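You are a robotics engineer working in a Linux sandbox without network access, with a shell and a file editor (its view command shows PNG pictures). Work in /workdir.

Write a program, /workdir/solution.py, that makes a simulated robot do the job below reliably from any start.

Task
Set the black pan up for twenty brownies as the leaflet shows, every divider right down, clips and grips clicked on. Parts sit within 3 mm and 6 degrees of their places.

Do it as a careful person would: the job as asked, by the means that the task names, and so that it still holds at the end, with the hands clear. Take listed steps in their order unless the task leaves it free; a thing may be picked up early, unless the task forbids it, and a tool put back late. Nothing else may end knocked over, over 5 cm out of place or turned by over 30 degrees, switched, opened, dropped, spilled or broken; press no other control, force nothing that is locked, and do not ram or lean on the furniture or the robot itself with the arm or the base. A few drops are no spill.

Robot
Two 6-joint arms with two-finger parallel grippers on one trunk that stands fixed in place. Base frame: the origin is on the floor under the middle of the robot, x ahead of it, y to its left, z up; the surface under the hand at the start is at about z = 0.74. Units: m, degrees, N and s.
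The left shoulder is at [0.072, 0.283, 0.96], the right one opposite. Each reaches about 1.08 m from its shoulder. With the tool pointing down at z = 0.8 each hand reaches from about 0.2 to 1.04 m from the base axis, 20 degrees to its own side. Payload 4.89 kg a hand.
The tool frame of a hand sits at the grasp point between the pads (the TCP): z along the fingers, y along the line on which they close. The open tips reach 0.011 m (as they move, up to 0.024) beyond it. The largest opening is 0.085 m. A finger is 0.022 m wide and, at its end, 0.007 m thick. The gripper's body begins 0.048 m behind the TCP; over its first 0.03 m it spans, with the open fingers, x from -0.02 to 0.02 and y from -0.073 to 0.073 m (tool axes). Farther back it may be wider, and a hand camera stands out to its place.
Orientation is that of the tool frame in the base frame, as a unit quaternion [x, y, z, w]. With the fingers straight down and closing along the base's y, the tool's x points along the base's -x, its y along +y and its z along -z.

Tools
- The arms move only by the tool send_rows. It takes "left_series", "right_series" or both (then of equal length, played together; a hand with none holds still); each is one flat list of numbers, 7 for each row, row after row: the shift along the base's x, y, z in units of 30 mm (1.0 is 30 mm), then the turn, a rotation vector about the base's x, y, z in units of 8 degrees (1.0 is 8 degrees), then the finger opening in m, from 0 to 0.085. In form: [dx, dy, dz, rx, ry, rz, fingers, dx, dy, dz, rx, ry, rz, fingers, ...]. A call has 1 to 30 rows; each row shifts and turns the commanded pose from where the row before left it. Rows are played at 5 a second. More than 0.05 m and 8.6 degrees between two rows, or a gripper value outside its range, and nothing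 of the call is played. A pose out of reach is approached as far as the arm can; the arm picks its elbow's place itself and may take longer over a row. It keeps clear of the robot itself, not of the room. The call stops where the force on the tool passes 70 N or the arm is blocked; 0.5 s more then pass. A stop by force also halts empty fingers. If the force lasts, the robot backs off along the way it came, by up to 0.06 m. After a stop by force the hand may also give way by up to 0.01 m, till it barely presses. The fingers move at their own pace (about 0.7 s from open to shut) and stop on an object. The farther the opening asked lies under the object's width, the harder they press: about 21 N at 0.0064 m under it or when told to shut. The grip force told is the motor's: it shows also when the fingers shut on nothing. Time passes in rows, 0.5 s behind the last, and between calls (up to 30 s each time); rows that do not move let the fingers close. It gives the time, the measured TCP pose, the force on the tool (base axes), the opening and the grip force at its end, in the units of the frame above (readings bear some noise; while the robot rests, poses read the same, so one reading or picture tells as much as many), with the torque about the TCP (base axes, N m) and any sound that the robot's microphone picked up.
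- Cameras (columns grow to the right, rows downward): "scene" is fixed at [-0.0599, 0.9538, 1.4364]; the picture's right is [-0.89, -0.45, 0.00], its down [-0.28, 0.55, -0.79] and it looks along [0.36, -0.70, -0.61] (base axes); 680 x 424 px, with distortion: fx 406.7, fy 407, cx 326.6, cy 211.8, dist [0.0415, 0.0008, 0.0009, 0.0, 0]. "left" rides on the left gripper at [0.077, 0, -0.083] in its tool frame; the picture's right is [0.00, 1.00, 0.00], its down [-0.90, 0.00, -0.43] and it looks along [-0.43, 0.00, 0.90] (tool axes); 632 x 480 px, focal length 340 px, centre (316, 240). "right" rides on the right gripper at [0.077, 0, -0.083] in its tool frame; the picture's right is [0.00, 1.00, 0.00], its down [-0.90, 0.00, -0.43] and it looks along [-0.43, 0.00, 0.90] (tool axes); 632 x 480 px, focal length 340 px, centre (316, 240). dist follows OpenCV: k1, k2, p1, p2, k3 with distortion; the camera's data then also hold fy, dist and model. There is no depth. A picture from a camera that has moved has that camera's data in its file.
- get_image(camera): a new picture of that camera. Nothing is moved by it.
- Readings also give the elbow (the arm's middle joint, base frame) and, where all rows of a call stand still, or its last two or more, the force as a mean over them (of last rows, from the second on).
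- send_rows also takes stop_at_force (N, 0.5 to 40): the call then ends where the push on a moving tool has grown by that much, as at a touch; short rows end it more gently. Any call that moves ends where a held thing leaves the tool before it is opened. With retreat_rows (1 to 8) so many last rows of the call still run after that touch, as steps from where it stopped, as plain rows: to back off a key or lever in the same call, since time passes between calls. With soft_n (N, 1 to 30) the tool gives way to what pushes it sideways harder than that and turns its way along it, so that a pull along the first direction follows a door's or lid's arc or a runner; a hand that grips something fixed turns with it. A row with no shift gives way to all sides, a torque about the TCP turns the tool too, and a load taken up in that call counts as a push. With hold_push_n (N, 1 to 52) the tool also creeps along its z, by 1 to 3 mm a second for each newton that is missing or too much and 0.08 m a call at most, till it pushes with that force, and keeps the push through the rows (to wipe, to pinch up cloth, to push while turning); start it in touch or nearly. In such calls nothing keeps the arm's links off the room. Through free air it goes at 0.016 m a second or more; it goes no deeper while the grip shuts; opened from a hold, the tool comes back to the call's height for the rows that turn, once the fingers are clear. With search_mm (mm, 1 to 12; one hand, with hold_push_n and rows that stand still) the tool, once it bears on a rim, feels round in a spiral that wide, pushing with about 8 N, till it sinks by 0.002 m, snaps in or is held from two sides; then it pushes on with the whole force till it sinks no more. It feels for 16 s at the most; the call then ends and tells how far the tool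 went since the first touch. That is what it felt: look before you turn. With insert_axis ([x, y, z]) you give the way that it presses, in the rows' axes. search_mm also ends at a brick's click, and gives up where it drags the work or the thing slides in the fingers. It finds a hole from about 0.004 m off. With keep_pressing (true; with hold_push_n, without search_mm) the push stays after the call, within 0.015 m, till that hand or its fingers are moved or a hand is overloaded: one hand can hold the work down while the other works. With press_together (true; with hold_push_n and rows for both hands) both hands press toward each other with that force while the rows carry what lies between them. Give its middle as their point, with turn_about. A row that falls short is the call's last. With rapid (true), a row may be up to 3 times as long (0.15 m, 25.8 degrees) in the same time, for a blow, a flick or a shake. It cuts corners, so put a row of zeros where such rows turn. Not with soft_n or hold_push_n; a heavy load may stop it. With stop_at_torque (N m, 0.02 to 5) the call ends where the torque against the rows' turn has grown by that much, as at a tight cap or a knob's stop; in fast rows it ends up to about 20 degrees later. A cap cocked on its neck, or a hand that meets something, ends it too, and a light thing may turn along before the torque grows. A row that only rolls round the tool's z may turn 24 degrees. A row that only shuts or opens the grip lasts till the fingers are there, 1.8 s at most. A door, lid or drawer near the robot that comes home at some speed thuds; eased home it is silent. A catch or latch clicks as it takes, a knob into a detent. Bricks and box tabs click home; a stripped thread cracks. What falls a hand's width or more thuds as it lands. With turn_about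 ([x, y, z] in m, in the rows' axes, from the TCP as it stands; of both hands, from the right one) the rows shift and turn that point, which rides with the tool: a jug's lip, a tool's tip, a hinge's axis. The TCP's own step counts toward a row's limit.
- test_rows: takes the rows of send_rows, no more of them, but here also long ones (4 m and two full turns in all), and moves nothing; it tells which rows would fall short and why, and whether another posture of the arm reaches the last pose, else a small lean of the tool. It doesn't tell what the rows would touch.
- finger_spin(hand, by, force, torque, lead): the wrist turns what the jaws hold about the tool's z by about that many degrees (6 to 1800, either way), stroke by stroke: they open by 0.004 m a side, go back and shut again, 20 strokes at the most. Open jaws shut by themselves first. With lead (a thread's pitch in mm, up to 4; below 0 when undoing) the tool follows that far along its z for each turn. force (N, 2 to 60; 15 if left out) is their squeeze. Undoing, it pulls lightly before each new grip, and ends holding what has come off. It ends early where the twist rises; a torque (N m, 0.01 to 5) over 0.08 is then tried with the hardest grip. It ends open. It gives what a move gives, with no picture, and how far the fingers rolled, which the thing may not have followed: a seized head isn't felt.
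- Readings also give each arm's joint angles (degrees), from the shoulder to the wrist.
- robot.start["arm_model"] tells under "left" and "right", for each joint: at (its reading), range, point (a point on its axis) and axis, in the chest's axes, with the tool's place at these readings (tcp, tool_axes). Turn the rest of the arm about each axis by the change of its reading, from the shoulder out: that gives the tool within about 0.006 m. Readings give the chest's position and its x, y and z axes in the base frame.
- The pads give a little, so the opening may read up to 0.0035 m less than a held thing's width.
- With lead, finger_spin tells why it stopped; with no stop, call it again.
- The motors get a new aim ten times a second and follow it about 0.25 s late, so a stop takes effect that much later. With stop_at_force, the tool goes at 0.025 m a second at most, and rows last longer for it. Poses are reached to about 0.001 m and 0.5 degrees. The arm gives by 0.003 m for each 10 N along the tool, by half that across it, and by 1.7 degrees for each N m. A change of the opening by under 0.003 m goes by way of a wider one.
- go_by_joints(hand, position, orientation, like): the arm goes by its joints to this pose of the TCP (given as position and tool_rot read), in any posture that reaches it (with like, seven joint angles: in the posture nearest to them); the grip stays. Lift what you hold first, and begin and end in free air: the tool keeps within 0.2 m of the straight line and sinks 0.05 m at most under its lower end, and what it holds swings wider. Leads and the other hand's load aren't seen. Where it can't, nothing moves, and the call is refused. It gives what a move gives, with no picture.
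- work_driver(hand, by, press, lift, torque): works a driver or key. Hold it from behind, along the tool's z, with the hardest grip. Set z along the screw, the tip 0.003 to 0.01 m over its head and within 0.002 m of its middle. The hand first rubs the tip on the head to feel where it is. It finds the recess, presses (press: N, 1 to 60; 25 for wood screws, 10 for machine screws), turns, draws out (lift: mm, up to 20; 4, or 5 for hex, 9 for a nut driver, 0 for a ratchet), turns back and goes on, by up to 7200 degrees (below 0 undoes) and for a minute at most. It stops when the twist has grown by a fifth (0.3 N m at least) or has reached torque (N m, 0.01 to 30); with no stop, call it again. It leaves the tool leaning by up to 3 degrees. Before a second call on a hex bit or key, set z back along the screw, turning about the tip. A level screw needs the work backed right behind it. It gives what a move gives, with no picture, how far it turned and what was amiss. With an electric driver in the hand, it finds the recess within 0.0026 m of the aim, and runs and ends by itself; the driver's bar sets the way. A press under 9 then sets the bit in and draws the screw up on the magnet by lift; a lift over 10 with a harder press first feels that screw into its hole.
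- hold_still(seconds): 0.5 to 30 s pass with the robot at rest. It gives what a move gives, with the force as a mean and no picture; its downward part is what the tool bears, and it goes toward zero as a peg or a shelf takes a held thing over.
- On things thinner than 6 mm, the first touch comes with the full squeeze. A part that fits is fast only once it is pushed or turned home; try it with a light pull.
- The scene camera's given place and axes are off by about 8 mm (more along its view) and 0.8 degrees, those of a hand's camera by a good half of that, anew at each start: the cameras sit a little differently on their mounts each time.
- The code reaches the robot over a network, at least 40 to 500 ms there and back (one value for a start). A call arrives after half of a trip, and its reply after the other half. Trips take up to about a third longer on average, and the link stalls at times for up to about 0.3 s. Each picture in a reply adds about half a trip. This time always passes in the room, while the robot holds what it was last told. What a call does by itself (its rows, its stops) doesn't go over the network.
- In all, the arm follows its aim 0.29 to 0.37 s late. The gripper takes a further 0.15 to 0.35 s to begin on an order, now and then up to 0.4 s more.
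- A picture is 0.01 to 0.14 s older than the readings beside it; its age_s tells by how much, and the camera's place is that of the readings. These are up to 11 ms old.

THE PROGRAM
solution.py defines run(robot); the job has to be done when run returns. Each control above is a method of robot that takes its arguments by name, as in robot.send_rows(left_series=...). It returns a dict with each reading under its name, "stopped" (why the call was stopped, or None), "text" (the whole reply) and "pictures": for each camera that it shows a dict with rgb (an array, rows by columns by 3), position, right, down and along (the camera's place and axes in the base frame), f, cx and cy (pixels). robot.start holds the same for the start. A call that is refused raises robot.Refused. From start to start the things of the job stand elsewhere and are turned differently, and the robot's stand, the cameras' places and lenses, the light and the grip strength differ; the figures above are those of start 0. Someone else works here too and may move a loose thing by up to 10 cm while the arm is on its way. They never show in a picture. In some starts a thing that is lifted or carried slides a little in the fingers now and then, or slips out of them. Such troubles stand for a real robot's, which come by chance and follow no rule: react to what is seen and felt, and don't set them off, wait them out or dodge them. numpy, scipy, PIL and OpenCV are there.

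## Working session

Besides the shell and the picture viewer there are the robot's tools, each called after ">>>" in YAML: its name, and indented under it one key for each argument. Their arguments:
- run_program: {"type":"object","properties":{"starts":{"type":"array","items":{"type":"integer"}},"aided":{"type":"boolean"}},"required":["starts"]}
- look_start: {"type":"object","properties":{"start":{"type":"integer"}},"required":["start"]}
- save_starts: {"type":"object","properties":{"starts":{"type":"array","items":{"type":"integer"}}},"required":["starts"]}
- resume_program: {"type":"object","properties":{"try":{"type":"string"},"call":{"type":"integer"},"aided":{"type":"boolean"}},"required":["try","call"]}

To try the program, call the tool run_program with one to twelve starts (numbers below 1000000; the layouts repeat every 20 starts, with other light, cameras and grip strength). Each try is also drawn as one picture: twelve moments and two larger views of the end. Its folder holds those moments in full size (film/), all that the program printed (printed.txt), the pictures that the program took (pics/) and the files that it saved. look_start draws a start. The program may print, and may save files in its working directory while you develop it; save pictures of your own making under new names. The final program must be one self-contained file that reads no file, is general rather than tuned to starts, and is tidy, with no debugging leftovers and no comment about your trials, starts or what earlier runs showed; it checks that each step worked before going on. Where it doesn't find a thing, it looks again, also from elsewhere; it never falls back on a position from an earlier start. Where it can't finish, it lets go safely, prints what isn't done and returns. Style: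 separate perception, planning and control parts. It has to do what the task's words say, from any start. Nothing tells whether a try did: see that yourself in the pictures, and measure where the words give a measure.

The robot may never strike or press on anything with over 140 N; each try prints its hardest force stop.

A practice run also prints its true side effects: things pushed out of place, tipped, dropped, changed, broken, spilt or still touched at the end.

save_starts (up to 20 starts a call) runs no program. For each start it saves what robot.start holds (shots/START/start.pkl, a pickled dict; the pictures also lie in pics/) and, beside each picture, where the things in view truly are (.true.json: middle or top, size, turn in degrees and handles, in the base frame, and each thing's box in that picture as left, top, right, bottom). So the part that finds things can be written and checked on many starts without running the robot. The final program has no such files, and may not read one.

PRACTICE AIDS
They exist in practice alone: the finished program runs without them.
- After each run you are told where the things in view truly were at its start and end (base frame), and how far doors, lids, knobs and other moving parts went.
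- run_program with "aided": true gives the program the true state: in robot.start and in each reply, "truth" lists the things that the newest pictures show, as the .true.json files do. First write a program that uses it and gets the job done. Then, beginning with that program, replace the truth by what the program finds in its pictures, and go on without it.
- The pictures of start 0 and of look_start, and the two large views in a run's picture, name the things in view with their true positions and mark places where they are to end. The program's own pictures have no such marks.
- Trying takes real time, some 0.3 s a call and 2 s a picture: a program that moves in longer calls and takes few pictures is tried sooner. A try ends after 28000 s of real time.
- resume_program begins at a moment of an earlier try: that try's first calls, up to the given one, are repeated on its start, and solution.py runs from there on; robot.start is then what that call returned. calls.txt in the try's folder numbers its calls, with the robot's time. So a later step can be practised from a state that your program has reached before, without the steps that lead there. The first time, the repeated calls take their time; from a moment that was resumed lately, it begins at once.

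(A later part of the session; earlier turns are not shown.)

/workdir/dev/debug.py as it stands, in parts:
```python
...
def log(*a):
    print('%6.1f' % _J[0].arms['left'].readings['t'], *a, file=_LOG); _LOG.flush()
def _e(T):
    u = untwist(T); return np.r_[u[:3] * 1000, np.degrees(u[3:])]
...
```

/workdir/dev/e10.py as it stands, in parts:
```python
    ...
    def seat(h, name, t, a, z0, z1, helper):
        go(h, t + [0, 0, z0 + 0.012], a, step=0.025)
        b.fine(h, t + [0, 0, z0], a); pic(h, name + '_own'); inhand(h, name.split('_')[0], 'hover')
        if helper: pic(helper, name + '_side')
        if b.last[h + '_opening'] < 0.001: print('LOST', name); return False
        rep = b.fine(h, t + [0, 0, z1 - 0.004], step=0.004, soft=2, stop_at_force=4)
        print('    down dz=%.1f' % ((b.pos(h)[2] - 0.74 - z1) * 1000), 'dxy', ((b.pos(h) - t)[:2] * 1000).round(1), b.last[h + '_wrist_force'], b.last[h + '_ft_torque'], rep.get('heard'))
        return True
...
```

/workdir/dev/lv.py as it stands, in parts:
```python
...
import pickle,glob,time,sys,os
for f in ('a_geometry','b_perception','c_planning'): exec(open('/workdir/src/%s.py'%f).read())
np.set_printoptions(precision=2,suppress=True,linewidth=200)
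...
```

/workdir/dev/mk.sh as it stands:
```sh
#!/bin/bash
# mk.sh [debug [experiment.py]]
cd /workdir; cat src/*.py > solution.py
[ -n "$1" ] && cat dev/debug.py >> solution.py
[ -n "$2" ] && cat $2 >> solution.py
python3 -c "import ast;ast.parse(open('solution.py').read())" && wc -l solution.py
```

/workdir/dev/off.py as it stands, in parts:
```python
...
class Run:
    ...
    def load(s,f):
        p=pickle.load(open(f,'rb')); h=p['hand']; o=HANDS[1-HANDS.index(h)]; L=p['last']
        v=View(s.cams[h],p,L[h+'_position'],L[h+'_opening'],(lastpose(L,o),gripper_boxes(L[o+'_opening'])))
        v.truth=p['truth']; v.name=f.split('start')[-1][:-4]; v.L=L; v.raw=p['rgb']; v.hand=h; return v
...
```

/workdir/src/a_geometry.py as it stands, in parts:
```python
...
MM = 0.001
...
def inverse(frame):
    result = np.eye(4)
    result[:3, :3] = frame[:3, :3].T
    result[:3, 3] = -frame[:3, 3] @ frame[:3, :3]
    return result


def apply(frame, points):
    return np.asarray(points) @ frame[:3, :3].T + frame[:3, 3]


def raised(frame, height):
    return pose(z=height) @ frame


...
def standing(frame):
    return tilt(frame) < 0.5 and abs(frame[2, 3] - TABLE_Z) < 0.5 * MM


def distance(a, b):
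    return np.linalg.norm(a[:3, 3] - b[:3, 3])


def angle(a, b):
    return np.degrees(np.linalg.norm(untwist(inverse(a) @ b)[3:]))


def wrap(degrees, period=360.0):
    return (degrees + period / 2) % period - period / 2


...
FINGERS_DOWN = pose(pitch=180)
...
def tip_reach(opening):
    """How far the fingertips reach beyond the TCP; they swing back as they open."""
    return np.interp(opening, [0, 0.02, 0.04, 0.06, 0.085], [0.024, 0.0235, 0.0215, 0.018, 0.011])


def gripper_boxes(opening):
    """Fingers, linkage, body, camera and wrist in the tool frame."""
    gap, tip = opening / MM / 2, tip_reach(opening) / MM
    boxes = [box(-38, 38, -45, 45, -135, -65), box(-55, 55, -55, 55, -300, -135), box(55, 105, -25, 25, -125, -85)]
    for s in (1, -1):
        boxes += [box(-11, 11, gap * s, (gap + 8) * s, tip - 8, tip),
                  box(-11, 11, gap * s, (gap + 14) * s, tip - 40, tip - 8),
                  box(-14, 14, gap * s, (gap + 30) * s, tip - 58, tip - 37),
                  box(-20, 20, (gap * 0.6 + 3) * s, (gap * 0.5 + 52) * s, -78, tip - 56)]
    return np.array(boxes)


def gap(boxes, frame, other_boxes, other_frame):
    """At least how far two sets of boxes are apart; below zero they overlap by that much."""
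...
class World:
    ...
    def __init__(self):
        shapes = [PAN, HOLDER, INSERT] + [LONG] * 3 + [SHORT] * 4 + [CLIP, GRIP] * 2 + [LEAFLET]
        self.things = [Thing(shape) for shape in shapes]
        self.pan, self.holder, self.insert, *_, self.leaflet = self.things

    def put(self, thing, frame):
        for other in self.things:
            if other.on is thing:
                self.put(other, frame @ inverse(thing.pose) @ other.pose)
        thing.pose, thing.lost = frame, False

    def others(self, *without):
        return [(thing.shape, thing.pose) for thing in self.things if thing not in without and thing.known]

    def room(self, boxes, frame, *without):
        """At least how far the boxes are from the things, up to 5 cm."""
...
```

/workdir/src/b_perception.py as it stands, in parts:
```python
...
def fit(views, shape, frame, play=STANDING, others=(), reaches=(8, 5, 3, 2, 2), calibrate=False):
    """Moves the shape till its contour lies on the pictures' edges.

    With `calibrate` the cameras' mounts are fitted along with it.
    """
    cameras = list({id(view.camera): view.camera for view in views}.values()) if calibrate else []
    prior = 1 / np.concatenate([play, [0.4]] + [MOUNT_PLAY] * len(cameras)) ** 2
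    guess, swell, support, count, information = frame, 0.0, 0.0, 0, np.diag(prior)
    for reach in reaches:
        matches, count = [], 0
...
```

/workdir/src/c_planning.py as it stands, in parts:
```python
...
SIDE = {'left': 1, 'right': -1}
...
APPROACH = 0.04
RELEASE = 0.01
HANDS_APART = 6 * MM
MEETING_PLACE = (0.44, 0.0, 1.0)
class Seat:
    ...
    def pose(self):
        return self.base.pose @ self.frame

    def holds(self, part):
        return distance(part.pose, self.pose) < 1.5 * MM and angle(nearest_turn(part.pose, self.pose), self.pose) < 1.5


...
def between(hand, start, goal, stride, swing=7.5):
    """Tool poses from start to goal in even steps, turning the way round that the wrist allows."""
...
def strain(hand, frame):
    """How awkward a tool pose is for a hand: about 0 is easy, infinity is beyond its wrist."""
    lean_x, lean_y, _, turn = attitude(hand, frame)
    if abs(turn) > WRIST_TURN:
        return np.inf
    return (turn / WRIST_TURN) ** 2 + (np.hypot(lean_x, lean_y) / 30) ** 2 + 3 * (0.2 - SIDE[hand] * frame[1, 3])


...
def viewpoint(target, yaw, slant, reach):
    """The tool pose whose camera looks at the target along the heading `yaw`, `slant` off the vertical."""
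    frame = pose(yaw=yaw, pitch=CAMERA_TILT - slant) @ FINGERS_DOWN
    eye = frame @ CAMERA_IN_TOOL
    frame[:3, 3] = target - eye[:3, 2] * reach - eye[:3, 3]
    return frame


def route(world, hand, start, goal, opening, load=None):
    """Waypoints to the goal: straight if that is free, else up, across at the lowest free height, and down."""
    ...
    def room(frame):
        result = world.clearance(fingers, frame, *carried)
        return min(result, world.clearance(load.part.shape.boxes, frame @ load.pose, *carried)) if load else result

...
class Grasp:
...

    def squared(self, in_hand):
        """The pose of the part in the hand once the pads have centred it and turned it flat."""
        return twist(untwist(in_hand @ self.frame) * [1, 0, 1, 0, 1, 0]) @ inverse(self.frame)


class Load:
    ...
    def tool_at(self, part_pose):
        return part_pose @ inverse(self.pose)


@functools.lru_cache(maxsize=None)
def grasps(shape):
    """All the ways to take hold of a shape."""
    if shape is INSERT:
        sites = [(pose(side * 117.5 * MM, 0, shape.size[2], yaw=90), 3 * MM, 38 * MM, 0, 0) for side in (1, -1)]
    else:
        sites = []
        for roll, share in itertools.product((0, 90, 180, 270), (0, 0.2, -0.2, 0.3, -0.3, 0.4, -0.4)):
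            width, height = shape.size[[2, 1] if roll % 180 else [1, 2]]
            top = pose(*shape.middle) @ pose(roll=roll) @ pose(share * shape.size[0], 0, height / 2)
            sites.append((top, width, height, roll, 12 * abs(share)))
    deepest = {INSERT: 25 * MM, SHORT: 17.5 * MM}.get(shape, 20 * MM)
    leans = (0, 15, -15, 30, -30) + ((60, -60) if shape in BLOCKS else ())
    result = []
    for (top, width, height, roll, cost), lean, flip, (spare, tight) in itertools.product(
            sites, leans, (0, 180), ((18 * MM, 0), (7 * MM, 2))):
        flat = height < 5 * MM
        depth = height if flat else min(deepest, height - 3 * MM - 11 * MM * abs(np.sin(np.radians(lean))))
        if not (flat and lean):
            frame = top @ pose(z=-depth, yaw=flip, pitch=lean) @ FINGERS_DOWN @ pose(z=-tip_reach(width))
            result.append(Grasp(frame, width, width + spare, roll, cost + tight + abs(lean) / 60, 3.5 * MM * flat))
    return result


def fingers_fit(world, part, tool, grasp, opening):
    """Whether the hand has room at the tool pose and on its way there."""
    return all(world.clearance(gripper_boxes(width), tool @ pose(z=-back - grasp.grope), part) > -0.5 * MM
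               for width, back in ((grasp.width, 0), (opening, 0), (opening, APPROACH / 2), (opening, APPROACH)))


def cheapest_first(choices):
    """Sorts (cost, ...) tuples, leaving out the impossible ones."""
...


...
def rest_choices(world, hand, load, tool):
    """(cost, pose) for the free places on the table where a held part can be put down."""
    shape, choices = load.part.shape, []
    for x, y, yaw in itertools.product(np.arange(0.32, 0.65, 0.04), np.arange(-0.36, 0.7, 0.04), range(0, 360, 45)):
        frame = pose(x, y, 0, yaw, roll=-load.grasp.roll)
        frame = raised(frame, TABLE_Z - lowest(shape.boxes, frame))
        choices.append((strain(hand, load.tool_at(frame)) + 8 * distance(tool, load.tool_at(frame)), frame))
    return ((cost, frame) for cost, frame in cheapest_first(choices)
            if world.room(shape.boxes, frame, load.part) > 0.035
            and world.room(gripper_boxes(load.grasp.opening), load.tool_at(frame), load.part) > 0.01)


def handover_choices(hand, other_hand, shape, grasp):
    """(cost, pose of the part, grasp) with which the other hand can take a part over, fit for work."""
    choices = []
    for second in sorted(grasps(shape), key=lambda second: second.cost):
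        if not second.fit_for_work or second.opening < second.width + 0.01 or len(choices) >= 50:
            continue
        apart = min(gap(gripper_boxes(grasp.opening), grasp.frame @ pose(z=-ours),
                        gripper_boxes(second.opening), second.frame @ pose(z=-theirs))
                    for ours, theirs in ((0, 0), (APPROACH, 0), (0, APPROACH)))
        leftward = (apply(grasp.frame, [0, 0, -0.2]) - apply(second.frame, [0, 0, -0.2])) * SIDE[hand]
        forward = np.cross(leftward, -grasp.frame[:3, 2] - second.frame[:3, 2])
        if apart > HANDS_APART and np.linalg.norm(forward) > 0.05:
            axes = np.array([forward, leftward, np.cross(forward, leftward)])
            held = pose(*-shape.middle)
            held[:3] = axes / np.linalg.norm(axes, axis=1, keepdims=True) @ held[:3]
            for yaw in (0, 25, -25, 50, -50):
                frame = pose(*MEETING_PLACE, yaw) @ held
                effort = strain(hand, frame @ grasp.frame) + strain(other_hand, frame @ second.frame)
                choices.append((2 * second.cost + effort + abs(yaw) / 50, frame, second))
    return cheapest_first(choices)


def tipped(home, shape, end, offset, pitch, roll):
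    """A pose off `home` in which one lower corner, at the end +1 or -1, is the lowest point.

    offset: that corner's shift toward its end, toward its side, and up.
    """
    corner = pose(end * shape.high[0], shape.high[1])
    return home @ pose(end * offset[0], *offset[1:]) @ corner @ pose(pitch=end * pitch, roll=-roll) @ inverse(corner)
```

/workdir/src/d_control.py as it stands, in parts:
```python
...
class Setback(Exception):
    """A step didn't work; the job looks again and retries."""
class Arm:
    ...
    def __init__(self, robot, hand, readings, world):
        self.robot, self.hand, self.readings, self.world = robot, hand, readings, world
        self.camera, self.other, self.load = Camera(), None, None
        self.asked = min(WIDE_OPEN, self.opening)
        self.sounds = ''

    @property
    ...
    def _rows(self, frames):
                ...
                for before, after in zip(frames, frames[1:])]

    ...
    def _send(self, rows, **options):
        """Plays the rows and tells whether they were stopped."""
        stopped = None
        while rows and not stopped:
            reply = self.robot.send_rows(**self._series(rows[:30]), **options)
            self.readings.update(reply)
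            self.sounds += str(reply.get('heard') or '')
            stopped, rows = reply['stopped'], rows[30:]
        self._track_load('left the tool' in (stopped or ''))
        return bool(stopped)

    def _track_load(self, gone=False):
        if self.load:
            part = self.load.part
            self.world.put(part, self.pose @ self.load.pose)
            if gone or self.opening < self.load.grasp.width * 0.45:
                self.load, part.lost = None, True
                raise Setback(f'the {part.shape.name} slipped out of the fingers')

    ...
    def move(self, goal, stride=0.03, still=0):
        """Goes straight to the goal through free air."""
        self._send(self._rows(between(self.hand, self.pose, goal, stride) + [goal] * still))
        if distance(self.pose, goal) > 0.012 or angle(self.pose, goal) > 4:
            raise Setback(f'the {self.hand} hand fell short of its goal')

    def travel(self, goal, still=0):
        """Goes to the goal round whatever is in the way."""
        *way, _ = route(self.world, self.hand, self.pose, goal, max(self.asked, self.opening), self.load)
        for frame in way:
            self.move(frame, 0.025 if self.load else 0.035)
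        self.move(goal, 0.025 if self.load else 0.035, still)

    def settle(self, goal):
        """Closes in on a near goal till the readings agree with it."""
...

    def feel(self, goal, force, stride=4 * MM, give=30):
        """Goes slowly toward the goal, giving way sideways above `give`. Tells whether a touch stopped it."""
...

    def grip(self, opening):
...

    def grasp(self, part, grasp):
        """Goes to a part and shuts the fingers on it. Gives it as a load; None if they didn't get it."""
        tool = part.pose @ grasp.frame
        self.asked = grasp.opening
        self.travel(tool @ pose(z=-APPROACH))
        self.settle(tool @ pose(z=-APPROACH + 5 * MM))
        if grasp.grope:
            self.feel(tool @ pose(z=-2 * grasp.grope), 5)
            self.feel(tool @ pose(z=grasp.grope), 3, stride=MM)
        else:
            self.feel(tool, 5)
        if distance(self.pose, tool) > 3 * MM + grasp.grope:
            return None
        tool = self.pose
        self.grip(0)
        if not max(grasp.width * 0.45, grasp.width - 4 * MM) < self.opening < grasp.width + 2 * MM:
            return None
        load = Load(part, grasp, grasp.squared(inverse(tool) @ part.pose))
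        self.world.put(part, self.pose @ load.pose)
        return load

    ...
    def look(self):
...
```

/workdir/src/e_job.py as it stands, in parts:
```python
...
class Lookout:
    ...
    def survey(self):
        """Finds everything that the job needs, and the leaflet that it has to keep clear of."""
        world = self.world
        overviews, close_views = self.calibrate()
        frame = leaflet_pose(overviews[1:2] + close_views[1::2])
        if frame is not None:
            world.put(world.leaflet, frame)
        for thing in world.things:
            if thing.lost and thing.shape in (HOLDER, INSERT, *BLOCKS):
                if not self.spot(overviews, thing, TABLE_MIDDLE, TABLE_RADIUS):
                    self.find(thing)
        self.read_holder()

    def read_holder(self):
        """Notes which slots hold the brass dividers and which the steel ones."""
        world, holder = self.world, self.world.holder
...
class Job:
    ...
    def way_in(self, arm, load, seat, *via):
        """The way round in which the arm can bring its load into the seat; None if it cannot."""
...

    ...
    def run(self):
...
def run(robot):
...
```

View /workdir/dev/v.png

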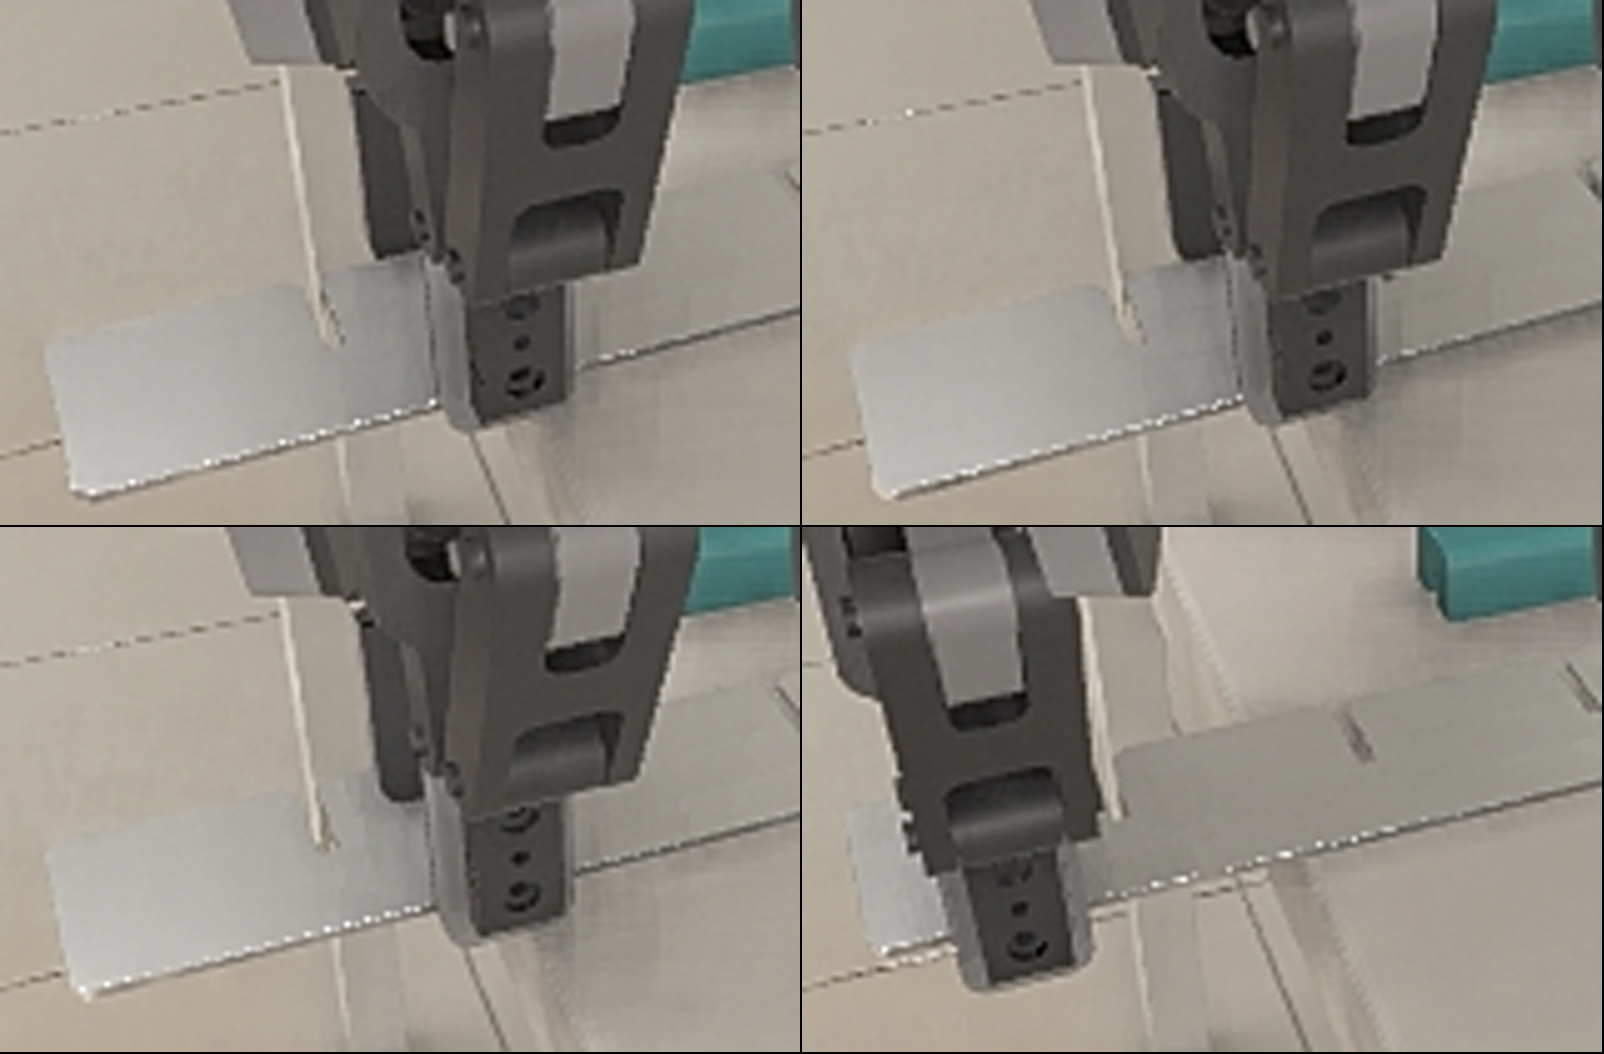

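```bash
cd /workdir && cat > dev/x_flat.py <<'E'

def experiment(job, robot):
    arm, eye = job.arms['left'], job.arms['right']
    def truth():
        eye.look()
        return min([t for t in eye.readings['truth'] if 'long' in t['name']], key=lambda t: np.linalg.norm(np.array(t['centre']) - (0.32, 0.18, 0.74)))
    R = arm.readings
    arm.asked = 0.05
    arm.move(pose(0.35, 0.18, 0.95) @ FINGERS_DOWN)
    eye.move(raised(eye.pose, 0.05)); eye.move(viewpoint(np.array([0.36, 0.17, 0.745]), 70, 50, 0.3))
    for at, lean, roll, extra in [(46, 0, 0, 0), (69, 0, 0, 0), (46, 0, -1, 3), (46, 0, 0, 5), (46, 20, 0, 0), (46, 35, 0, 0), (46, 35, -1, 2), (46, 50, 0, 0), (46, 50, -1, 2), (104, 0, 0, 0), (115, 0, 0, 0)]:
        t = truth(); yaw = wrap(t['yaw'], 180)
        if t['centre'][1] > 0.192: break
        tool = pose(*t['centre'][:2], 0.741 + 0.011 * np.sin(np.radians(lean)), yaw) @ pose(at * MM + 0.011 * np.cos(np.radians(lean)) * (lean > 0) * -1, roll=roll) @ pose(pitch=-lean) @ FINGERS_DOWN @ pose(z=-tip_reach(0.04))
        arm.asked = 0.048
        arm.move(raised(tool, 0.03)); arm.settle(raised(tool, 0.008))
        arm.feel(raised(tool, -0.007), 3, stride=MM)
        if extra: arm._send(arm._rows([arm.pose, raised(arm.pose, -extra * MM)]))
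        log('TRIAL', at, lean, roll, extra, 'touch %.1f' % ((arm.pose[2, 3] - tool[2, 3]) * 1000), R['left_wrist_force'], _e(inverse(tool) @ arm.pose))
        for ask in (37, 33.6):
            arm.grip(ask * MM); t2 = truth()
            log('TRIAL   ask', ask, 'open %.1f' % (arm.opening * 1000), R['left_finger_force'], 'z %.1f' % ((arm.pose[2, 3] - tool[2, 3]) * 1000), R['left_wrist_force'], R['left_ft_torque'], t2['centre'], t2['tilt'], t2['foot_top_z'], _N[0])
            if arm.opening < 0.0392: break
        P = arm.pose; arm._send(arm._rows(between('left', P, raised(P, 0.02), 0.005))); t2 = truth()
        log('TRIAL   lifted %.1f' % (arm.opening * 1000), R['left_finger_force'], t2['centre'], t2['tilt'])
        arm.feel(raised(P, 0.003), 3); arm.grip(0.05); arm.move(raised(arm.pose, 0.06))
E
dev/mk.sh d dev/x_flat.py
```

```text
1672 solution.py
```

>>> resume_program:
  try: "016_start4"
  call: 232
  aided: true

```text
start 4: the program ran to its end; ended at 707 s after 144 calls; force stops 0; side effects: none; picture: runs/020_start4/film.png
truly, at the start (base frame, m): square-cornered baking pan middle [0.59, 0.146, 0.768], turned -95.0 degrees; lifting insert middle [0.577, 0.445, 0.78], turned 173.0 degrees; long divider middle [0.588, -0.231, 0.768], turned -102.0 degrees; long divider middle [0.621, -0.238, 0.768], turned -102.0 degrees; long divider middle [0.653, -0.245, 0.768], turned -102.0 degrees; short divider middle [0.459, -0.202, 0.768], turned -102.0 degrees; short divider middle [0.492, -0.209, 0.768], turned -102.0 degrees; short divider middle [0.524, -0.216, 0.768], turned -102.0 degrees; short divider middle [0.556, -0.224, 0.768], turned -102.0 degrees; rim clip middle [0.368, 0.081, 0.748], turned -2.0 degrees; handle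 grip middle [0.348, 0.307, 0.749], turned -86.0 degrees; rim clip middle [0.422, -0.005, 0.748], turned -112.0 degrees; handle grip middle [0.355, -0.078, 0.749], turned 10.0 degrees; strip holder middle [0.556, -0.224, 0.751], turned -102.0 degrees; leaflet middle [0.848, 0.118, 0.873], turned -90.0 degrees
truly, at the end (base frame, m): square-cornered baking pan middle [0.59, 0.146, 0.768], turned -95.0 degrees; lifting insert middle [0.577, 0.445, 0.78], turned 173.0 degrees; long divider middle [0.588, -0.231, 0.768], turned -102.0 degrees; long divider middle [0.621, -0.238, 0.768], turned -102.0 degrees; long divider middle [0.321, 0.18, 0.741], turned -175.0 degrees; short divider middle [0.459, -0.202, 0.768], turned -102.0 degrees; short divider middle [0.492, -0.209, 0.768], turned -102.0 degrees; short divider middle [0.32, -0.182, 0.741], turned 179.0 degrees; short divider middle [0.556, -0.224, 0.768], turned -102.0 degrees; rim clip middle [0.368, 0.081, 0.748], turned -2.0 degrees; handle grip middle [0.348, 0.307, 0.749], turned -86.0 degrees; rim clip middle [0.359, 0.24, 0.748], turned 180.0 degrees; handle grip middle [0.355, -0.078, 0.749], turned 10.0 degrees; strip holder middle [0.556, -0.224, 0.751], turned -102.0 degrees; leaflet middle [0.848, 0.118, 0.873], turned -90.0 degrees
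```

```bash
cd /workdir; grep "TRIAL\|STOP\|Error\|Setb" runs/020_start4/log.txt | cut -c1-180
```

```text
 520.6 TRIAL 46 0 0 0 touch -1.2 [-0.2, -0.2, 0.1] [-0.1 -0.   1.2 -0.   0.5  0.1]
 522.1 TRIAL   ask 37 open 38.1 4.5 z 1.5 [-0.3, -0.9, 7.0] [0.15, 0.0, 0.01] [0.321, 0.175, 0.742] 92 [0.74, 0.743] 2
 524.0     STOPPED left stopped in row 4 (left hand): the held thing left the tool; the commanded pose is now the measured one
 524.0 TRIAL   lifted 36.7 0.1 [0.32, 0.177, 0.741] 90
 535.9 TRIAL 69 0 0 0 touch -1.4 [0.7, 0.2, 1.0] [-0.6  0.5  1.4  0.1 -0.2  0.1]
 537.4 TRIAL   ask 37 open 36.9 1.3 z 1.7 [-1.1, 0.9, 8.2] [0.21, 0.04, -0.01] [0.32, 0.178, 0.741] 90 [0.74, 0.742] 5
 539.7 TRIAL   lifted 36.9 0.0 [0.32, 0.178, 0.741] 90
 553.1 TRIAL 46 0 -1 3 touch -1.2 [-2.5, 1.6, 9.7] [-0.4 -0.3  1.2 -0.5 -0.1  0.1]
 554.3 TRIAL   ask 37 open 38.0 7.8 z 1.4 [-1.9, 4.4, 16.4] [0.51, 0.07, 0.0] [0.32, 0.179, 0.741] 91 [0.74, 0.743] 8
 556.3     STOPPED left stopped in row 4 (left hand): the held thing left the tool; the commanded pose is now the measured one
 556.3 TRIAL   lifted 42.1 2.1 [0.32, 0.179, 0.741] 90
 570.4 TRIAL 46 0 0 5 touch -1.7 [-2.2, -1.1, 13.8] [-0.2  0.4  1.7  0.1 -0.1 -0.1]
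 573.1 TRIAL   ask 37 open 38.1 8.9 z 0.8 [-2.9, -2.7, 21.6] [0.36, 0.08, 0.05] [0.32, 0.179, 0.741] 91 [0.74, 0.743] 11
 575.2     STOPPED left stopped in row 5 (left hand): the held thing left the tool; the commanded pose is now the measured one
 575.2 TRIAL   lifted 27.1 0.1 [0.32, 0.18, 0.741] 90
 590.0 TRIAL 46 20 0 0 touch -1.3 [-0.1, 0.5, 0.8] [ 0.7  0.2  1.1  0.2 -0.2 -0.2]
 591.4 TRIAL   ask 37 open 39.5 7.5 z 0.0 [0.0, 1.7, 3.3] [0.08, 0.01, 0.01] [0.32, 0.18, 0.741] 90 [0.74, 0.742] 14
 593.4 TRIAL   ask 33.6 open 39.5 22.9 z 0.0 [-0.6, 0.0, 3.2] [0.08, 0.0, -0.03] [0.32, 0.18, 0.741] 90 [0.74, 0.742] 15
 595.7 TRIAL   lifted 39.5 22.5 [0.32, 0.18, 0.76] 90
 608.3 TRIAL 46 35 0 0 touch -1.2 [-0.8, 0.3, 0.1] [ 0.7 -0.4  1.  -0.1 -0.2  0.1]
 609.8 TRIAL   ask 37 open 40.0 10.4 z -0.2 [-0.8, 0.2, 3.2] [0.04, 0.03, -0.01] [0.319, 0.18, 0.741] 90 [0.74, 0.742] 18
 612.3 TRIAL   ask 33.6 open 40.0 21.8 z -0.0 [-1.3, -1.7, 3.2] [0.02, 0.0, 0.0] [0.32, 0.181, 0.741] 90 [0.74, 0.742] 19
 614.6 TRIAL   lifted 40.0 21.7 [0.32, 0.18, 0.759] 90
 628.1 TRIAL 46 35 -1 2 touch -0.6 [0.3, -0.5, 3.8] [ 0.1  0.2  0.7  0.2 -0.  -0.1]
 629.6 TRIAL   ask 37 open 39.3 9.9 z 0.3 [-1.2, 2.0, 6.0] [0.12, 0.04, 0.03] [0.32, 0.18, 0.741] 90 [0.74, 0.742] 22
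 632.1 TRIAL   ask 33.6 open 39.3 20.4 z 0.4 [-0.1, 2.4, 6.6] [0.19, 0.03, 0.02] [0.321, 0.18, 0.741] 90 [0.74, 0.742] 23
 634.4 TRIAL   lifted 39.3 19.7 [0.32, 0.18, 0.759] 90
 646.8 TRIAL 46 50 0 0 touch 17.9 [0.0, -0.4, 0.0] [-13.9  -0.1 -11.2  -0.    0.   -0. ]
 648.3 TRIAL   ask 37 open 37.7 0.1 z 17.9 [-0.3, 0.4, 0.7] [0.02, 0.02, 0.0] [0.321, 0.179, 0.741] 90 [0.74, 0.742] 26
 650.6 TRIAL   lifted 37.7 0.1 [0.321, 0.179, 0.741] 90
 663.8 TRIAL 46 50 -1 2 touch 21.9 [-0.4, 0.8, -0.2] [-17.   -1.8 -13.7   0.   -0.1  -0.2]
 665.3 TRIAL   ask 37 open 38.0 0.0 z 22.0 [0.4, -0.2, 0.5] [0.01, -0.01, 0.01] [0.321, 0.179, 0.741] 90 [0.74, 0.742] 29
 667.6 TRIAL   lifted 38.0 0.0 [0.321, 0.179, 0.741] 90
 681.8 TRIAL 104 0 0 0 touch -1.3 [-0.4, 0.1, 0.9] [ 0.2 -0.8  1.3 -0.   0.1 -0. ]
 683.8 TRIAL   ask 37 open 37.0 5.2 z 1.8 [-0.1, -2.3, 7.8] [0.12, 0.07, 0.03] [0.321, 0.179, 0.742] 92 [0.74, 0.744] 32
 685.6     STOPPED left stopped in row 4 (left hand): the held thing left the tool; the commanded pose is now the measured one
 685.6 TRIAL   lifted 40.3 0.0 [0.321, 0.18, 0.741] 90
 698.7 TRIAL 115 0 0 0 touch -1.3 [0.0, -0.5, 0.9] [-0.2  0.3  1.3  0.2 -0.1 -0. ]
 700.4 TRIAL   ask 37 open 37.0 6.0 z 1.6 [-1.7, -1.4, 8.0] [0.17, 0.12, 0.03] [0.321, 0.18, 0.742] 92 [0.74, 0.744] 35
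 702.2     STOPPED left stopped in row 4 (left hand): the held thing left the tool; the commanded pose is now the measured one
 702.2 TRIAL   lifted 39.4 0.1 [0.321, 0.18, 0.741] 90
```

```bash
cd /workdir && cat > dev/ed.py <<'E'
def sub(f,a,b,n=1):
    s=open(f).read(); assert s.count(a)>=1,(f,a); open(f,'w').write(s.replace(a,b,n))
def cut(f,a,b,new):
    s=open(f).read(); i=s.index(a); j=s.index(b,i) if b else len(s); open(f,'w').write(s[:i]+new+s[j:])
g,p,c,d,e=['/workdir/src/%s.py'%n for n in ('a_geometry','b_perception','c_planning','d_control','e_job')]
E
python3 - <<'E'
exec(open('/workdir/dev/ed.py').read())
sub(g,"[0.024, 0.0235, 0.0215, 0.018, 0.011]","[0.024, 0.0237, 0.0222, 0.0187, 0.011]")
sub(g,"""        self.pan, self.holder, self.insert, *_, self.leaflet = self.things
""","""        self.pan, self.holder, self.insert, *_, self.leaflet = self.things
        self.worktop = None

    def note_worktop(self):
        \"\"\"Takes the rectangle that the standing things span as a part of the table that is sure to be there.\"\"\"
        points = np.vstack([apply(frame, shape.corners) for shape, frame in self.others() if standing(frame)])
        self.worktop = points.min(0)[:2], points.max(0)[:2]

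    def on_worktop(self, shape, frame):
        points = apply(frame, shape.corners)[:, :2]
        return (points > self.worktop[0]).all() and (points < self.worktop[1]).all()
""")
sub(e,"        self.read_holder()\n\n","        self.read_holder()\n        world.note_worktop()\n\n")
sub(c,"np.arange(0.32, 0.65, 0.04), np.arange(-0.36, 0.7, 0.04)","np.arange(0.28, 0.7, 0.035), np.arange(-0.36, 0.72, 0.035)")
sub(c,"            if world.room(shape.boxes, frame, load.part) > 0.035\n","            if world.on_worktop(shape, frame) and world.room(shape.boxes, frame, load.part) > 0.02\n")
sub(c,'''        depth = height if flat else min(deepest, height - 3 * MM - 11 * MM * abs(np.sin(np.radians(lean))))
        if not (flat and lean):
''','''        depth = min(deepest, height - (0 if flat else 3 * MM) - 11 * MM * abs(np.sin(np.radians(lean))))
        if not flat or abs(lean) == 30:
''')
sub(c,'''    """All the ways to take hold of a shape."""''','''    """All the ways to take hold of a shape. Only the fingertips' corners get a hold on a flat plate's edges."""''')
sub(c,'''    def squared(self''','''    def holds(self, opening):
        return max(0.45 * self.width, self.width - 4 * MM) < opening < self.width + 2 * MM

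    def squared(self''')
sub(d,"if gone or self.opening < self.load.grasp.width * 0.45:","if gone or not self.load.grasp.holds(min(self.opening, self.load.grasp.width)):")
sub(d,'''        self.grip(0)
        if not max(grasp.width * 0.45, grasp.width - 4 * MM) < self.opening < grasp.width + 2 * MM:
''','''        self.grip(grasp.width - 7 * MM if grasp.grope else 0)
        if not grasp.holds(self.opening):
''')
cut(d,"        self._send(self._rows(between(self.hand, self.pose, goal, stride) + [goal] * still))","    def travel",'''        if self._send(self._rows(between(self.hand, self.pose, goal, stride) + [goal] * still)) and self.dropped:
            self._send(self._rows(between(self.hand, self.pose, goal, stride) + [goal] * still))
        if distance(self.pose, goal) > 0.012 or angle(self.pose, goal) > 4:
            raise Setback(f'the {self.hand} hand fell short of its goal')

''')
sub(d,"        self._track_load('left the tool' in (stopped or ''))\n","        self.dropped = 'left the tool' in (stopped or '')\n        self._track_load()\n")
sub(d,"def _track_load(self, gone=False):","def _track_load(self):")
sub(d,"if gone or not","if self.dropped or not")
sub(d,"        self.sounds = ''\n","        self.sounds, self.dropped = '', False\n")
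cut(c,"def handover_choices","def tipped",'''@functools.lru_cache(maxsize=None)
def second_grasps(shape, grasp):
    """The best few grasps, fit for work, that leave room for a hand that already holds the part."""
    def apart(second):
        return all(gap(gripper_boxes(grasp.opening), grasp.frame @ pose(z=-ours),
                       gripper_boxes(second.opening), second.frame @ pose(z=-theirs)) > HANDS_APART
                   for ours, theirs in ((0, 0), (APPROACH, 0), (0, APPROACH)))

    roomy = [second for second in grasps(shape) if second.fit_for_work and second.opening > second.width + RELEASE]
    return list(itertools.islice(filter(apart, sorted(roomy, key=lambda second: second.cost)), 8))


def handover_choices(hand, other_hand, shape, grasp):
    """(cost, pose of the part, grasp) with which the other hand can take a part over, both hands from above."""
    choices = []
    for second in second_grasps(shape, grasp):
        leftward = (apply(grasp.frame, [0, 0, -0.2]) - apply(second.frame, [0, 0, -0.2])) * SIDE[hand]
        forward = np.cross(leftward, -grasp.frame[:3, 2] - second.frame[:3, 2])
        if np.linalg.norm(forward) > 0.05:
            axes = np.array([forward, leftward, np.cross(forward, leftward)])
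            held = pose(*-shape.middle)
            held[:3] = axes / np.linalg.norm(axes, axis=1, keepdims=True) @ held[:3]
            for yaw in (0, 35, -35):
                frame = pose(*MEETING_PLACE, yaw) @ held
                effort = strain(hand, frame @ grasp.frame) + strain(other_hand, frame @ second.frame)
                choices.append((2 * second.cost + effort + abs(yaw) / 50, frame, second))
    return cheapest_first(choices)


''')
sub(g,"def gripper_boxes(opening):","@functools.lru_cache(maxsize=256)\ndef gripper_boxes(opening):")
E
cat > dev/x_drop.py <<'E'

# injected drops in the real flow
_place0 = Job.place
_V = {}
def _place(self, arm, seat):
    i = self.seats.index(seat)
    if i not in _V: return _place0(self, arm, seat)
    share = _V.pop(i); load = arm.load; turn = self.way_in(arm, load, seat)
    goal = load.tool_at(raised(seat.pose @ turn, seat.lip + 0.018))
    way = [arm.pose] + route(self.world, arm.hand, arm.pose, goal, 0.002, load)
    frames = [arm.pose] + [f for a, b in zip(way, way[1:]) for f in between(arm.hand, a, b, 0.02)[1:] + [b]]
    k = max(2, int(share * len(frames))); frames = (frames + [goal] * 3)[:k + 4]
    rows = arm._rows(frames)
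    for r in rows[k:]: r[6] = load.grasp.width + 0.008
    arm.load = None; arm._send(rows); arm.asked = rows[-1][6]; arm.grip(arm.asked)
    self.world.put(load.part, arm.pose @ load.pose); load.part.lost = True
    log('DROP', load.part.shape.name, 'share %.2f' % share, load.part.middle * 1000)
    raise Setback('injected drop')
Job.place = _place
def experiment(job, robot):
    rng = np.random.default_rng(int(robot.start['pictures']['left']['rgb'].astype(np.int64).sum() % 100003))
    for i in [0, 1 + rng.integers(3), 4 + rng.integers(4), 8 + rng.integers(2), 10 + rng.integers(2)]: _V[int(i)] = rng.uniform(0.1, 0.95)
    job.run()
E
dev/mk.sh d dev/x_drop.py
```

```text
1693 solution.py
```

>>> run_program:
  starts: [1,2,3,6,7,9]
  aided: true

```text
start 1: the program did not end by itself; ended at 93 s after 40 calls; force stops 0; side effects: none; picture: runs/021_start1/film.png
truly, at the start (base frame, m): square-cornered baking pan middle [0.466, 0.176, 0.768], turned -94.0 degrees; lifting insert middle [0.488, 0.582, 0.78], turned -36.0 degrees; long divider middle [0.533, -0.164, 0.768], turned -107.0 degrees; long divider middle [0.565, -0.174, 0.768], turned -107.0 degrees; long divider middle [0.596, -0.183, 0.768], turned -107.0 degrees; short divider middle [0.407, -0.126, 0.768], turned -107.0 degrees; short divider middle [0.438, -0.136, 0.768], turned -107.0 degrees; short divider middle [0.47, -0.145, 0.768], turned -107.0 degrees; short divider middle [0.502, -0.155, 0.768], turned -107.0 degrees; rim clip middle [0.271, 0.245, 0.748], turned -180.0 degrees; handle grip middle [0.286, 0.324, 0.749], turned -151.0 degrees; rim clip middle [0.224, 0.107, 0.748], turned 126.0 degrees; handle grip middle [0.253, 0.009, 0.749], turned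 92.0 degrees; leaflet middle [0.734, 0.206, 0.873], turned -87.0 degrees; strip holder middle [0.502, -0.155, 0.751], turned -107.0 degrees
truly, at the end (base frame, m): square-cornered baking pan middle [0.466, 0.176, 0.768], turned -94.0 degrees; lifting insert middle [0.488, 0.582, 0.78], turned -36.0 degrees; long divider middle [0.533, -0.164, 0.768], turned -107.0 degrees; long divider middle [0.565, -0.174, 0.768], turned -107.0 degrees; long divider middle [0.596, -0.183, 0.768], turned -107.0 degrees; short divider middle [0.407, -0.126, 0.768], turned -107.0 degrees; short divider middle [0.438, -0.136, 0.768], turned -107.0 degrees; short divider middle [0.47, -0.145, 0.768], turned -107.0 degrees; short divider middle [0.502, -0.155, 0.768], turned -107.0 degrees; rim clip middle [0.271, 0.245, 0.748], turned -180.0 degrees; handle grip middle [0.286, 0.324, 0.749], turned -151.0 degrees; rim clip middle [0.224, 0.107, 0.748], turned 126.0 degrees; handle grip middle [0.253, 0.009, 0.749], turned 92.0 degrees; strip holder middle [0.502, -0.155, 0.751], turned -107.0 degrees; leaflet middle [0.734, 0.206, 0.873], turned -87.0 degrees

start 2: the program ran to its end; ended at 1163 s after 596 calls; force stops 0; side effects: none; picture: runs/021_start2/film.png
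truly, at the start (base frame, m): square-cornered baking pan middle [0.467, 0.15, 0.768], turned -95.0 degrees; lifting insert middle [0.464, 0.493, 0.78], turned 80.0 degrees; long divider middle [0.465, -0.218, 0.768], turned -111.0 degrees; long divider middle [0.495, -0.23, 0.768], turned -111.0 degrees; long divider middle [0.526, -0.242, 0.768], turned -111.0 degrees; short divider middle [0.341, -0.171, 0.768], turned -111.0 degrees; short divider middle [0.372, -0.183, 0.768], turned -111.0 degrees; short divider middle [0.403, -0.194, 0.768], turned -111.0 degrees; short divider middle [0.434, -0.206, 0.768], turned -111.0 degrees; rim clip middle [0.263, 0.217, 0.748], turned -179.0 degrees; handle grip middle [0.29, 0.354, 0.749], turned -16.0 degrees; rim clip middle [0.245, 0.165, 0.748], turned -18.0 degrees; handle grip middle [0.259, 0.043, 0.749], turned 160.0 degrees; strip holder middle [0.434, -0.206, 0.751], turned -111.0 degrees; leaflet middle [0.732, 0.064, 0.873], turned -82.0 degrees
truly, at the end (base frame, m): square-cornered baking pan middle [0.467, 0.15, 0.768], turned -95.0 degrees; lifting insert middle [0.466, 0.152, 0.787], turned 85.0 degrees; long divider middle [0.42, 0.156, 0.77], turned -95.0 degrees; long divider middle [0.466, 0.151, 0.77], turned -95.0 degrees; long divider middle [0.511, 0.147, 0.77], turned -95.0 degrees; short divider middle [0.464, 0.129, 0.77], turned 175.0 degrees; short divider middle [0.46, 0.083, 0.77], turned 175.0 degrees; short divider middle [0.467, 0.175, 0.77], turned 175.0 degrees; short divider middle [0.472, 0.22, 0.77], turned 175.0 degrees; rim clip middle [0.344, 0.172, 0.748], turned 108.0 degrees; handle grip middle [0.29, 0.354, 0.749], turned -16.0 degrees; rim clip middle [0.245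, 0.165, 0.748], turned -18.0 degrees; handle grip middle [0.259, 0.043, 0.749], turned 160.0 degrees
Setback: injected drop
Setback: injected drop
Setback: injected drop
Setback: the short divider is nowhere to be seen
Setback: injected drop
Setback: the rim clip is not where it was
Setback: the rim clip is not where it was
Setback: the rim clip is not where it was
Setback: the rim clip is not where it was
Setback: the rim clip is not where it was
Setback: the rim clip is not where it was
Not done: rim clip, rim clip, handle grip, handle grip

start 3: the program ran to its end; ended at 1801 s after 692 calls; force stops 0; side effects: none; picture: runs/021_start3/film.png
truly, at the start (base frame, m): square-cornered baking pan middle [0.543, 0.161, 0.768], turned -89.0 degrees; lifting insert middle [0.505, 0.515, 0.78], turned 34.0 degrees; long divider middle [0.426, -0.18, 0.768], turned -71.0 degrees; long divider middle [0.457, -0.169, 0.768], turned -71.0 degrees; long divider middle [0.488, -0.159, 0.768], turned -71.0 degrees; short divider middle [0.301, -0.222, 0.768], turned -71.0 degrees; short divider middle [0.332, -0.211, 0.768], turned -71.0 degrees; short divider middle [0.363, -0.201, 0.768], turned -71.0 degrees; short divider middle [0.395, -0.19, 0.768], turned -71.0 degrees; rim clip middle [0.399, 0.113, 0.748], turned 57.0 degrees; handle grip middle [0.318, 0.319, 0.749], turned 88.0 degrees; rim clip middle [0.28, 0.165, 0.748], turned -81.0 degrees; handle grip middle [0.354, -0.008, 0.749], turned -79.0 degrees; strip holder middle [0.395, -0.19, 0.751], turned -71.0 degrees; leaflet middle [0.803, 0.126, 0.873], turned -90.0 degrees
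truly, at the end (base frame, m): square-cornered baking pan middle [0.544, 0.157, 0.768], turned -89.0 degrees; lifting insert middle [0.543, 0.156, 0.787], turned 91.0 degrees; long divider middle [0.59, 0.157, 0.77], turned -89.0 degrees; long divider middle [0.544, 0.156, 0.77], turned -89.0 degrees; long divider middle [0.498, 0.156, 0.77], turned -89.0 degrees; short divider middle [0.543, 0.225, 0.77], turned 1.0 degrees; short divider middle [0.544, 0.18, 0.77], turned 1.0 degrees; short divider middle [0.544, 0.134, 0.77], turned 1.0 degrees; short divider middle [0.545, 0.087, 0.77], turned 1.0 degrees; rim clip middle [0.448, 0.156, 0.799], turned 91.0 degrees; handle grip middle [0.541, 0.31, 0.797], turned 91.0 degrees; rim clip middle [0.64, 0.159, 0.799], turned -89.0 degrees; handle grip middle [0.546, 0.005, 0.797], turned -89.0 degrees
Setback: injected drop
Setback: the insert is not where it was
Setback: the insert slipped out of the fingers
Setback: injected drop
Setback: injected drop
Setback: the rim clip is not where it was
Setback: injected drop
Setback: injected drop
Setback: the handle grip is not where it was
The pan is set up.

start 6: the program ran to its end; ended at 1554 s after 583 calls; force stops 0; side effects: none; picture: runs/021_start6/film.png
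truly, at the start (base frame, m): square-cornered baking pan middle [0.551, 0.18, 0.768], turned -87.0 degrees; lifting insert middle [0.511, 0.532, 0.78], turned 73.0 degrees; long divider middle [0.589, -0.156, 0.768], turned -85.0 degrees; long divider middle [0.622, -0.153, 0.768], turned -85.0 degrees; long divider middle [0.654, -0.15, 0.768], turned -85.0 degrees; short divider middle [0.457, -0.168, 0.768], turned -85.0 degrees; short divider middle [0.49, -0.165, 0.768], turned -85.0 degrees; short divider middle [0.523, -0.162, 0.768], turned -85.0 degrees; short divider middle [0.556, -0.159, 0.768], turned -85.0 degrees; rim clip middle [0.359, 0.198, 0.748], turned -157.0 degrees; handle grip middle [0.343, 0.299, 0.749], turned -7.0 degrees; rim clip middle [0.396, 0.026, 0.748], turned 89.0 degrees; handle grip middle [0.32, -0.024, 0.749], turned 7.0 degrees; leaflet middle [0.792, 0.21, 0.873], turned -96.0 degrees; strip holder middle [0.556, -0.159, 0.751], turned -85.0 degrees
truly, at the end (base frame, m): square-cornered baking pan middle [0.55, 0.18, 0.768], turned -87.0 degrees; lifting insert middle [0.551, 0.181, 0.787], turned 93.0 degrees; long divider middle [0.506, 0.179, 0.77], turned -87.0 degrees; long divider middle [0.551, 0.182, 0.77], turned -87.0 degrees; long divider middle [0.597, 0.184, 0.77], turned -87.0 degrees; short divider middle [0.548, 0.25, 0.77], turned -177.0 degrees; short divider middle [0.55, 0.205, 0.77], turned -177.0 degrees; short divider middle [0.552, 0.159, 0.77], turned -177.0 degrees; short divider middle [0.554, 0.113, 0.77], turned -177.0 degrees; rim clip middle [0.455, 0.175, 0.799], turned 93.0 degrees; handle grip middle [0.543, 0.332, 0.797], turned -87.0 degrees; rim clip middle [0.646, 0.185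, 0.799], turned 93.0 degrees; handle grip middle [0.558, 0.028, 0.797], turned -87.0 degrees
Setback: injected drop
Setback: injected drop
Setback: injected drop
Setback: injected drop
Setback: injected drop
The pan is set up.

start 7: the program ran to its end; ended at 909 s after 416 calls; force stops 0; side effects: none; picture: runs/021_start7/film.png
truly, at the start (base frame, m): square-cornered baking pan middle [0.553, 0.136, 0.768], turned -94.0 degrees; lifting insert middle [0.543, 0.542, 0.78], turned 89.0 degrees; long divider middle [0.623, -0.188, 0.768], turned -84.0 degrees; long divider middle [0.656, -0.184, 0.768], turned -84.0 degrees; long divider middle [0.689, -0.18, 0.768], turned -84.0 degrees; short divider middle [0.492, -0.202, 0.768], turned -84.0 degrees; short divider middle [0.525, -0.199, 0.768], turned -84.0 degrees; short divider middle [0.558, -0.195, 0.768], turned -84.0 degrees; short divider middle [0.59, -0.191, 0.768], turned -84.0 degrees; rim clip middle [0.348, 0.175, 0.748], turned -168.0 degrees; handle grip middle [0.388, 0.307, 0.749], turned -18.0 degrees; rim clip middle [0.345, 0.104, 0.748], turned -57.0 degrees; handle grip middle [0.337, 0.0, 0.749], turned 1.0 degrees; leaflet middle [0.79, 0.207, 0.873], turned -93.0 degrees; strip holder middle [0.59, -0.191, 0.751], turned -84.0 degrees
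truly, at the end (base frame, m): square-cornered baking pan middle [0.553, 0.136, 0.768], turned -94.0 degrees; lifting insert middle [0.554, 0.138, 0.787], turned 86.0 degrees; long divider middle [0.509, 0.141, 0.77], turned -94.0 degrees; long divider middle [0.554, 0.137, 0.77], turned -94.0 degrees; long divider middle [0.6, 0.134, 0.77], turned -94.0 degrees; short divider middle [0.492, -0.202, 0.768], turned -84.0 degrees; short divider middle [0.525, -0.199, 0.768], turned -84.0 degrees; short divider middle [0.553, -0.082, 0.741], turned -166.0 degrees; short divider middle [0.549, 0.068, 0.77], turned 176.0 degrees; rim clip middle [0.348, 0.175, 0.748], turned -168.0 degrees; handle grip middle [0.388, 0.307, 0.749], turned -18.0 degrees; rim clip middle [0.345, 0.104, 0.748], turned -57.0 degrees; handle grip middle [0.337, 0.0, 0.749], turned 1.0 degrees
Setback: injected drop
Setback: injected drop
Setback: injected drop
Setback: the short divider is not where it was
Setback: the short divider is not where it was
Setback: the short divider is not where it was
Setback: the short divider is not where it was
Setback: the short divider is not where it was
Setback: the short divider is not where it was
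Not done: short divider, short divider, short divider, rim clip, rim clip, handle grip, handle grip

start 9: the program ran to its end; ended at 2453 s after 890 calls; force stops 0; side effects: none; picture: runs/021_start9/film.png
truly, at the start (base frame, m): square-cornered baking pan middle [0.444, 0.137, 0.768], turned -97.0 degrees; lifting insert middle [0.462, 0.461, 0.78], turned 179.0 degrees; long divider middle [0.526, -0.206, 0.768], turned -84.0 degrees; long divider middle [0.559, -0.203, 0.768], turned -84.0 degrees; long divider middle [0.592, -0.199, 0.768], turned -84.0 degrees; short divider middle [0.395, -0.219, 0.768], turned -84.0 degrees; short divider middle [0.428, -0.216, 0.768], turned -84.0 degrees; short divider middle [0.461, -0.213, 0.768], turned -84.0 degrees; short divider middle [0.493, -0.209, 0.768], turned -84.0 degrees; rim clip middle [0.251, 0.21, 0.748], turned -50.0 degrees; handle grip middle [0.246, 0.302, 0.749], turned -71.0 degrees; rim clip middle [0.232, 0.128, 0.748], turned 178.0 degrees; handle grip middle [0.337, -0.1, 0.749], turned 1.0 degrees; leaflet middle [0.737, 0.163, 0.873], turned -86.0 degrees; strip holder middle [0.493, -0.209, 0.751], turned -84.0 degrees
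truly, at the end (base frame, m): square-cornered baking pan middle [0.444, 0.137, 0.768], turned -98.0 degrees; lifting insert middle [0.444, 0.138, 0.787], turned 82.0 degrees; long divider middle [0.489, 0.132, 0.77], turned -98.0 degrees; long divider middle [0.444, 0.138, 0.77], turned -98.0 degrees; long divider middle [0.398, 0.145, 0.77], turned -97.0 degrees; short divider middle [0.435, 0.07, 0.77], turned 172.0 degrees; short divider middle [0.441, 0.116, 0.77], turned 172.0 degrees; short divider middle [0.447, 0.161, 0.77], turned 172.0 degrees; short divider middle [0.453, 0.207, 0.77], turned 172.0 degrees; rim clip middle [0.348, 0.15, 0.799], turned -98.0 degrees; handle grip middle [0.464, 0.288, 0.797], turned -98.0 degrees; rim clip middle [0.539, 0.124, 0.799], turned 82.0 degrees
Setback: injected drop
Setback: the insert slipped out of the fingers
Setback: injected drop
Setback: injected drop
Setback: the short divider slipped out of the fingers
Setback: the short divider slipped out of the fingers
Setback: injected drop
Setback: the rim clip is not where it was
Setback: the rim clip is not where it was
Setback: injected drop
Setback: the handle grip is not where it was
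Setback: the handle grip is not where it was
Setback: the handle grip is not where it was
Setback: the handle grip is nowhere to be seen
Setback: the handle grip is nowhere to be seen
Setback: the handle grip is not where it was
Not done: handle grip
```

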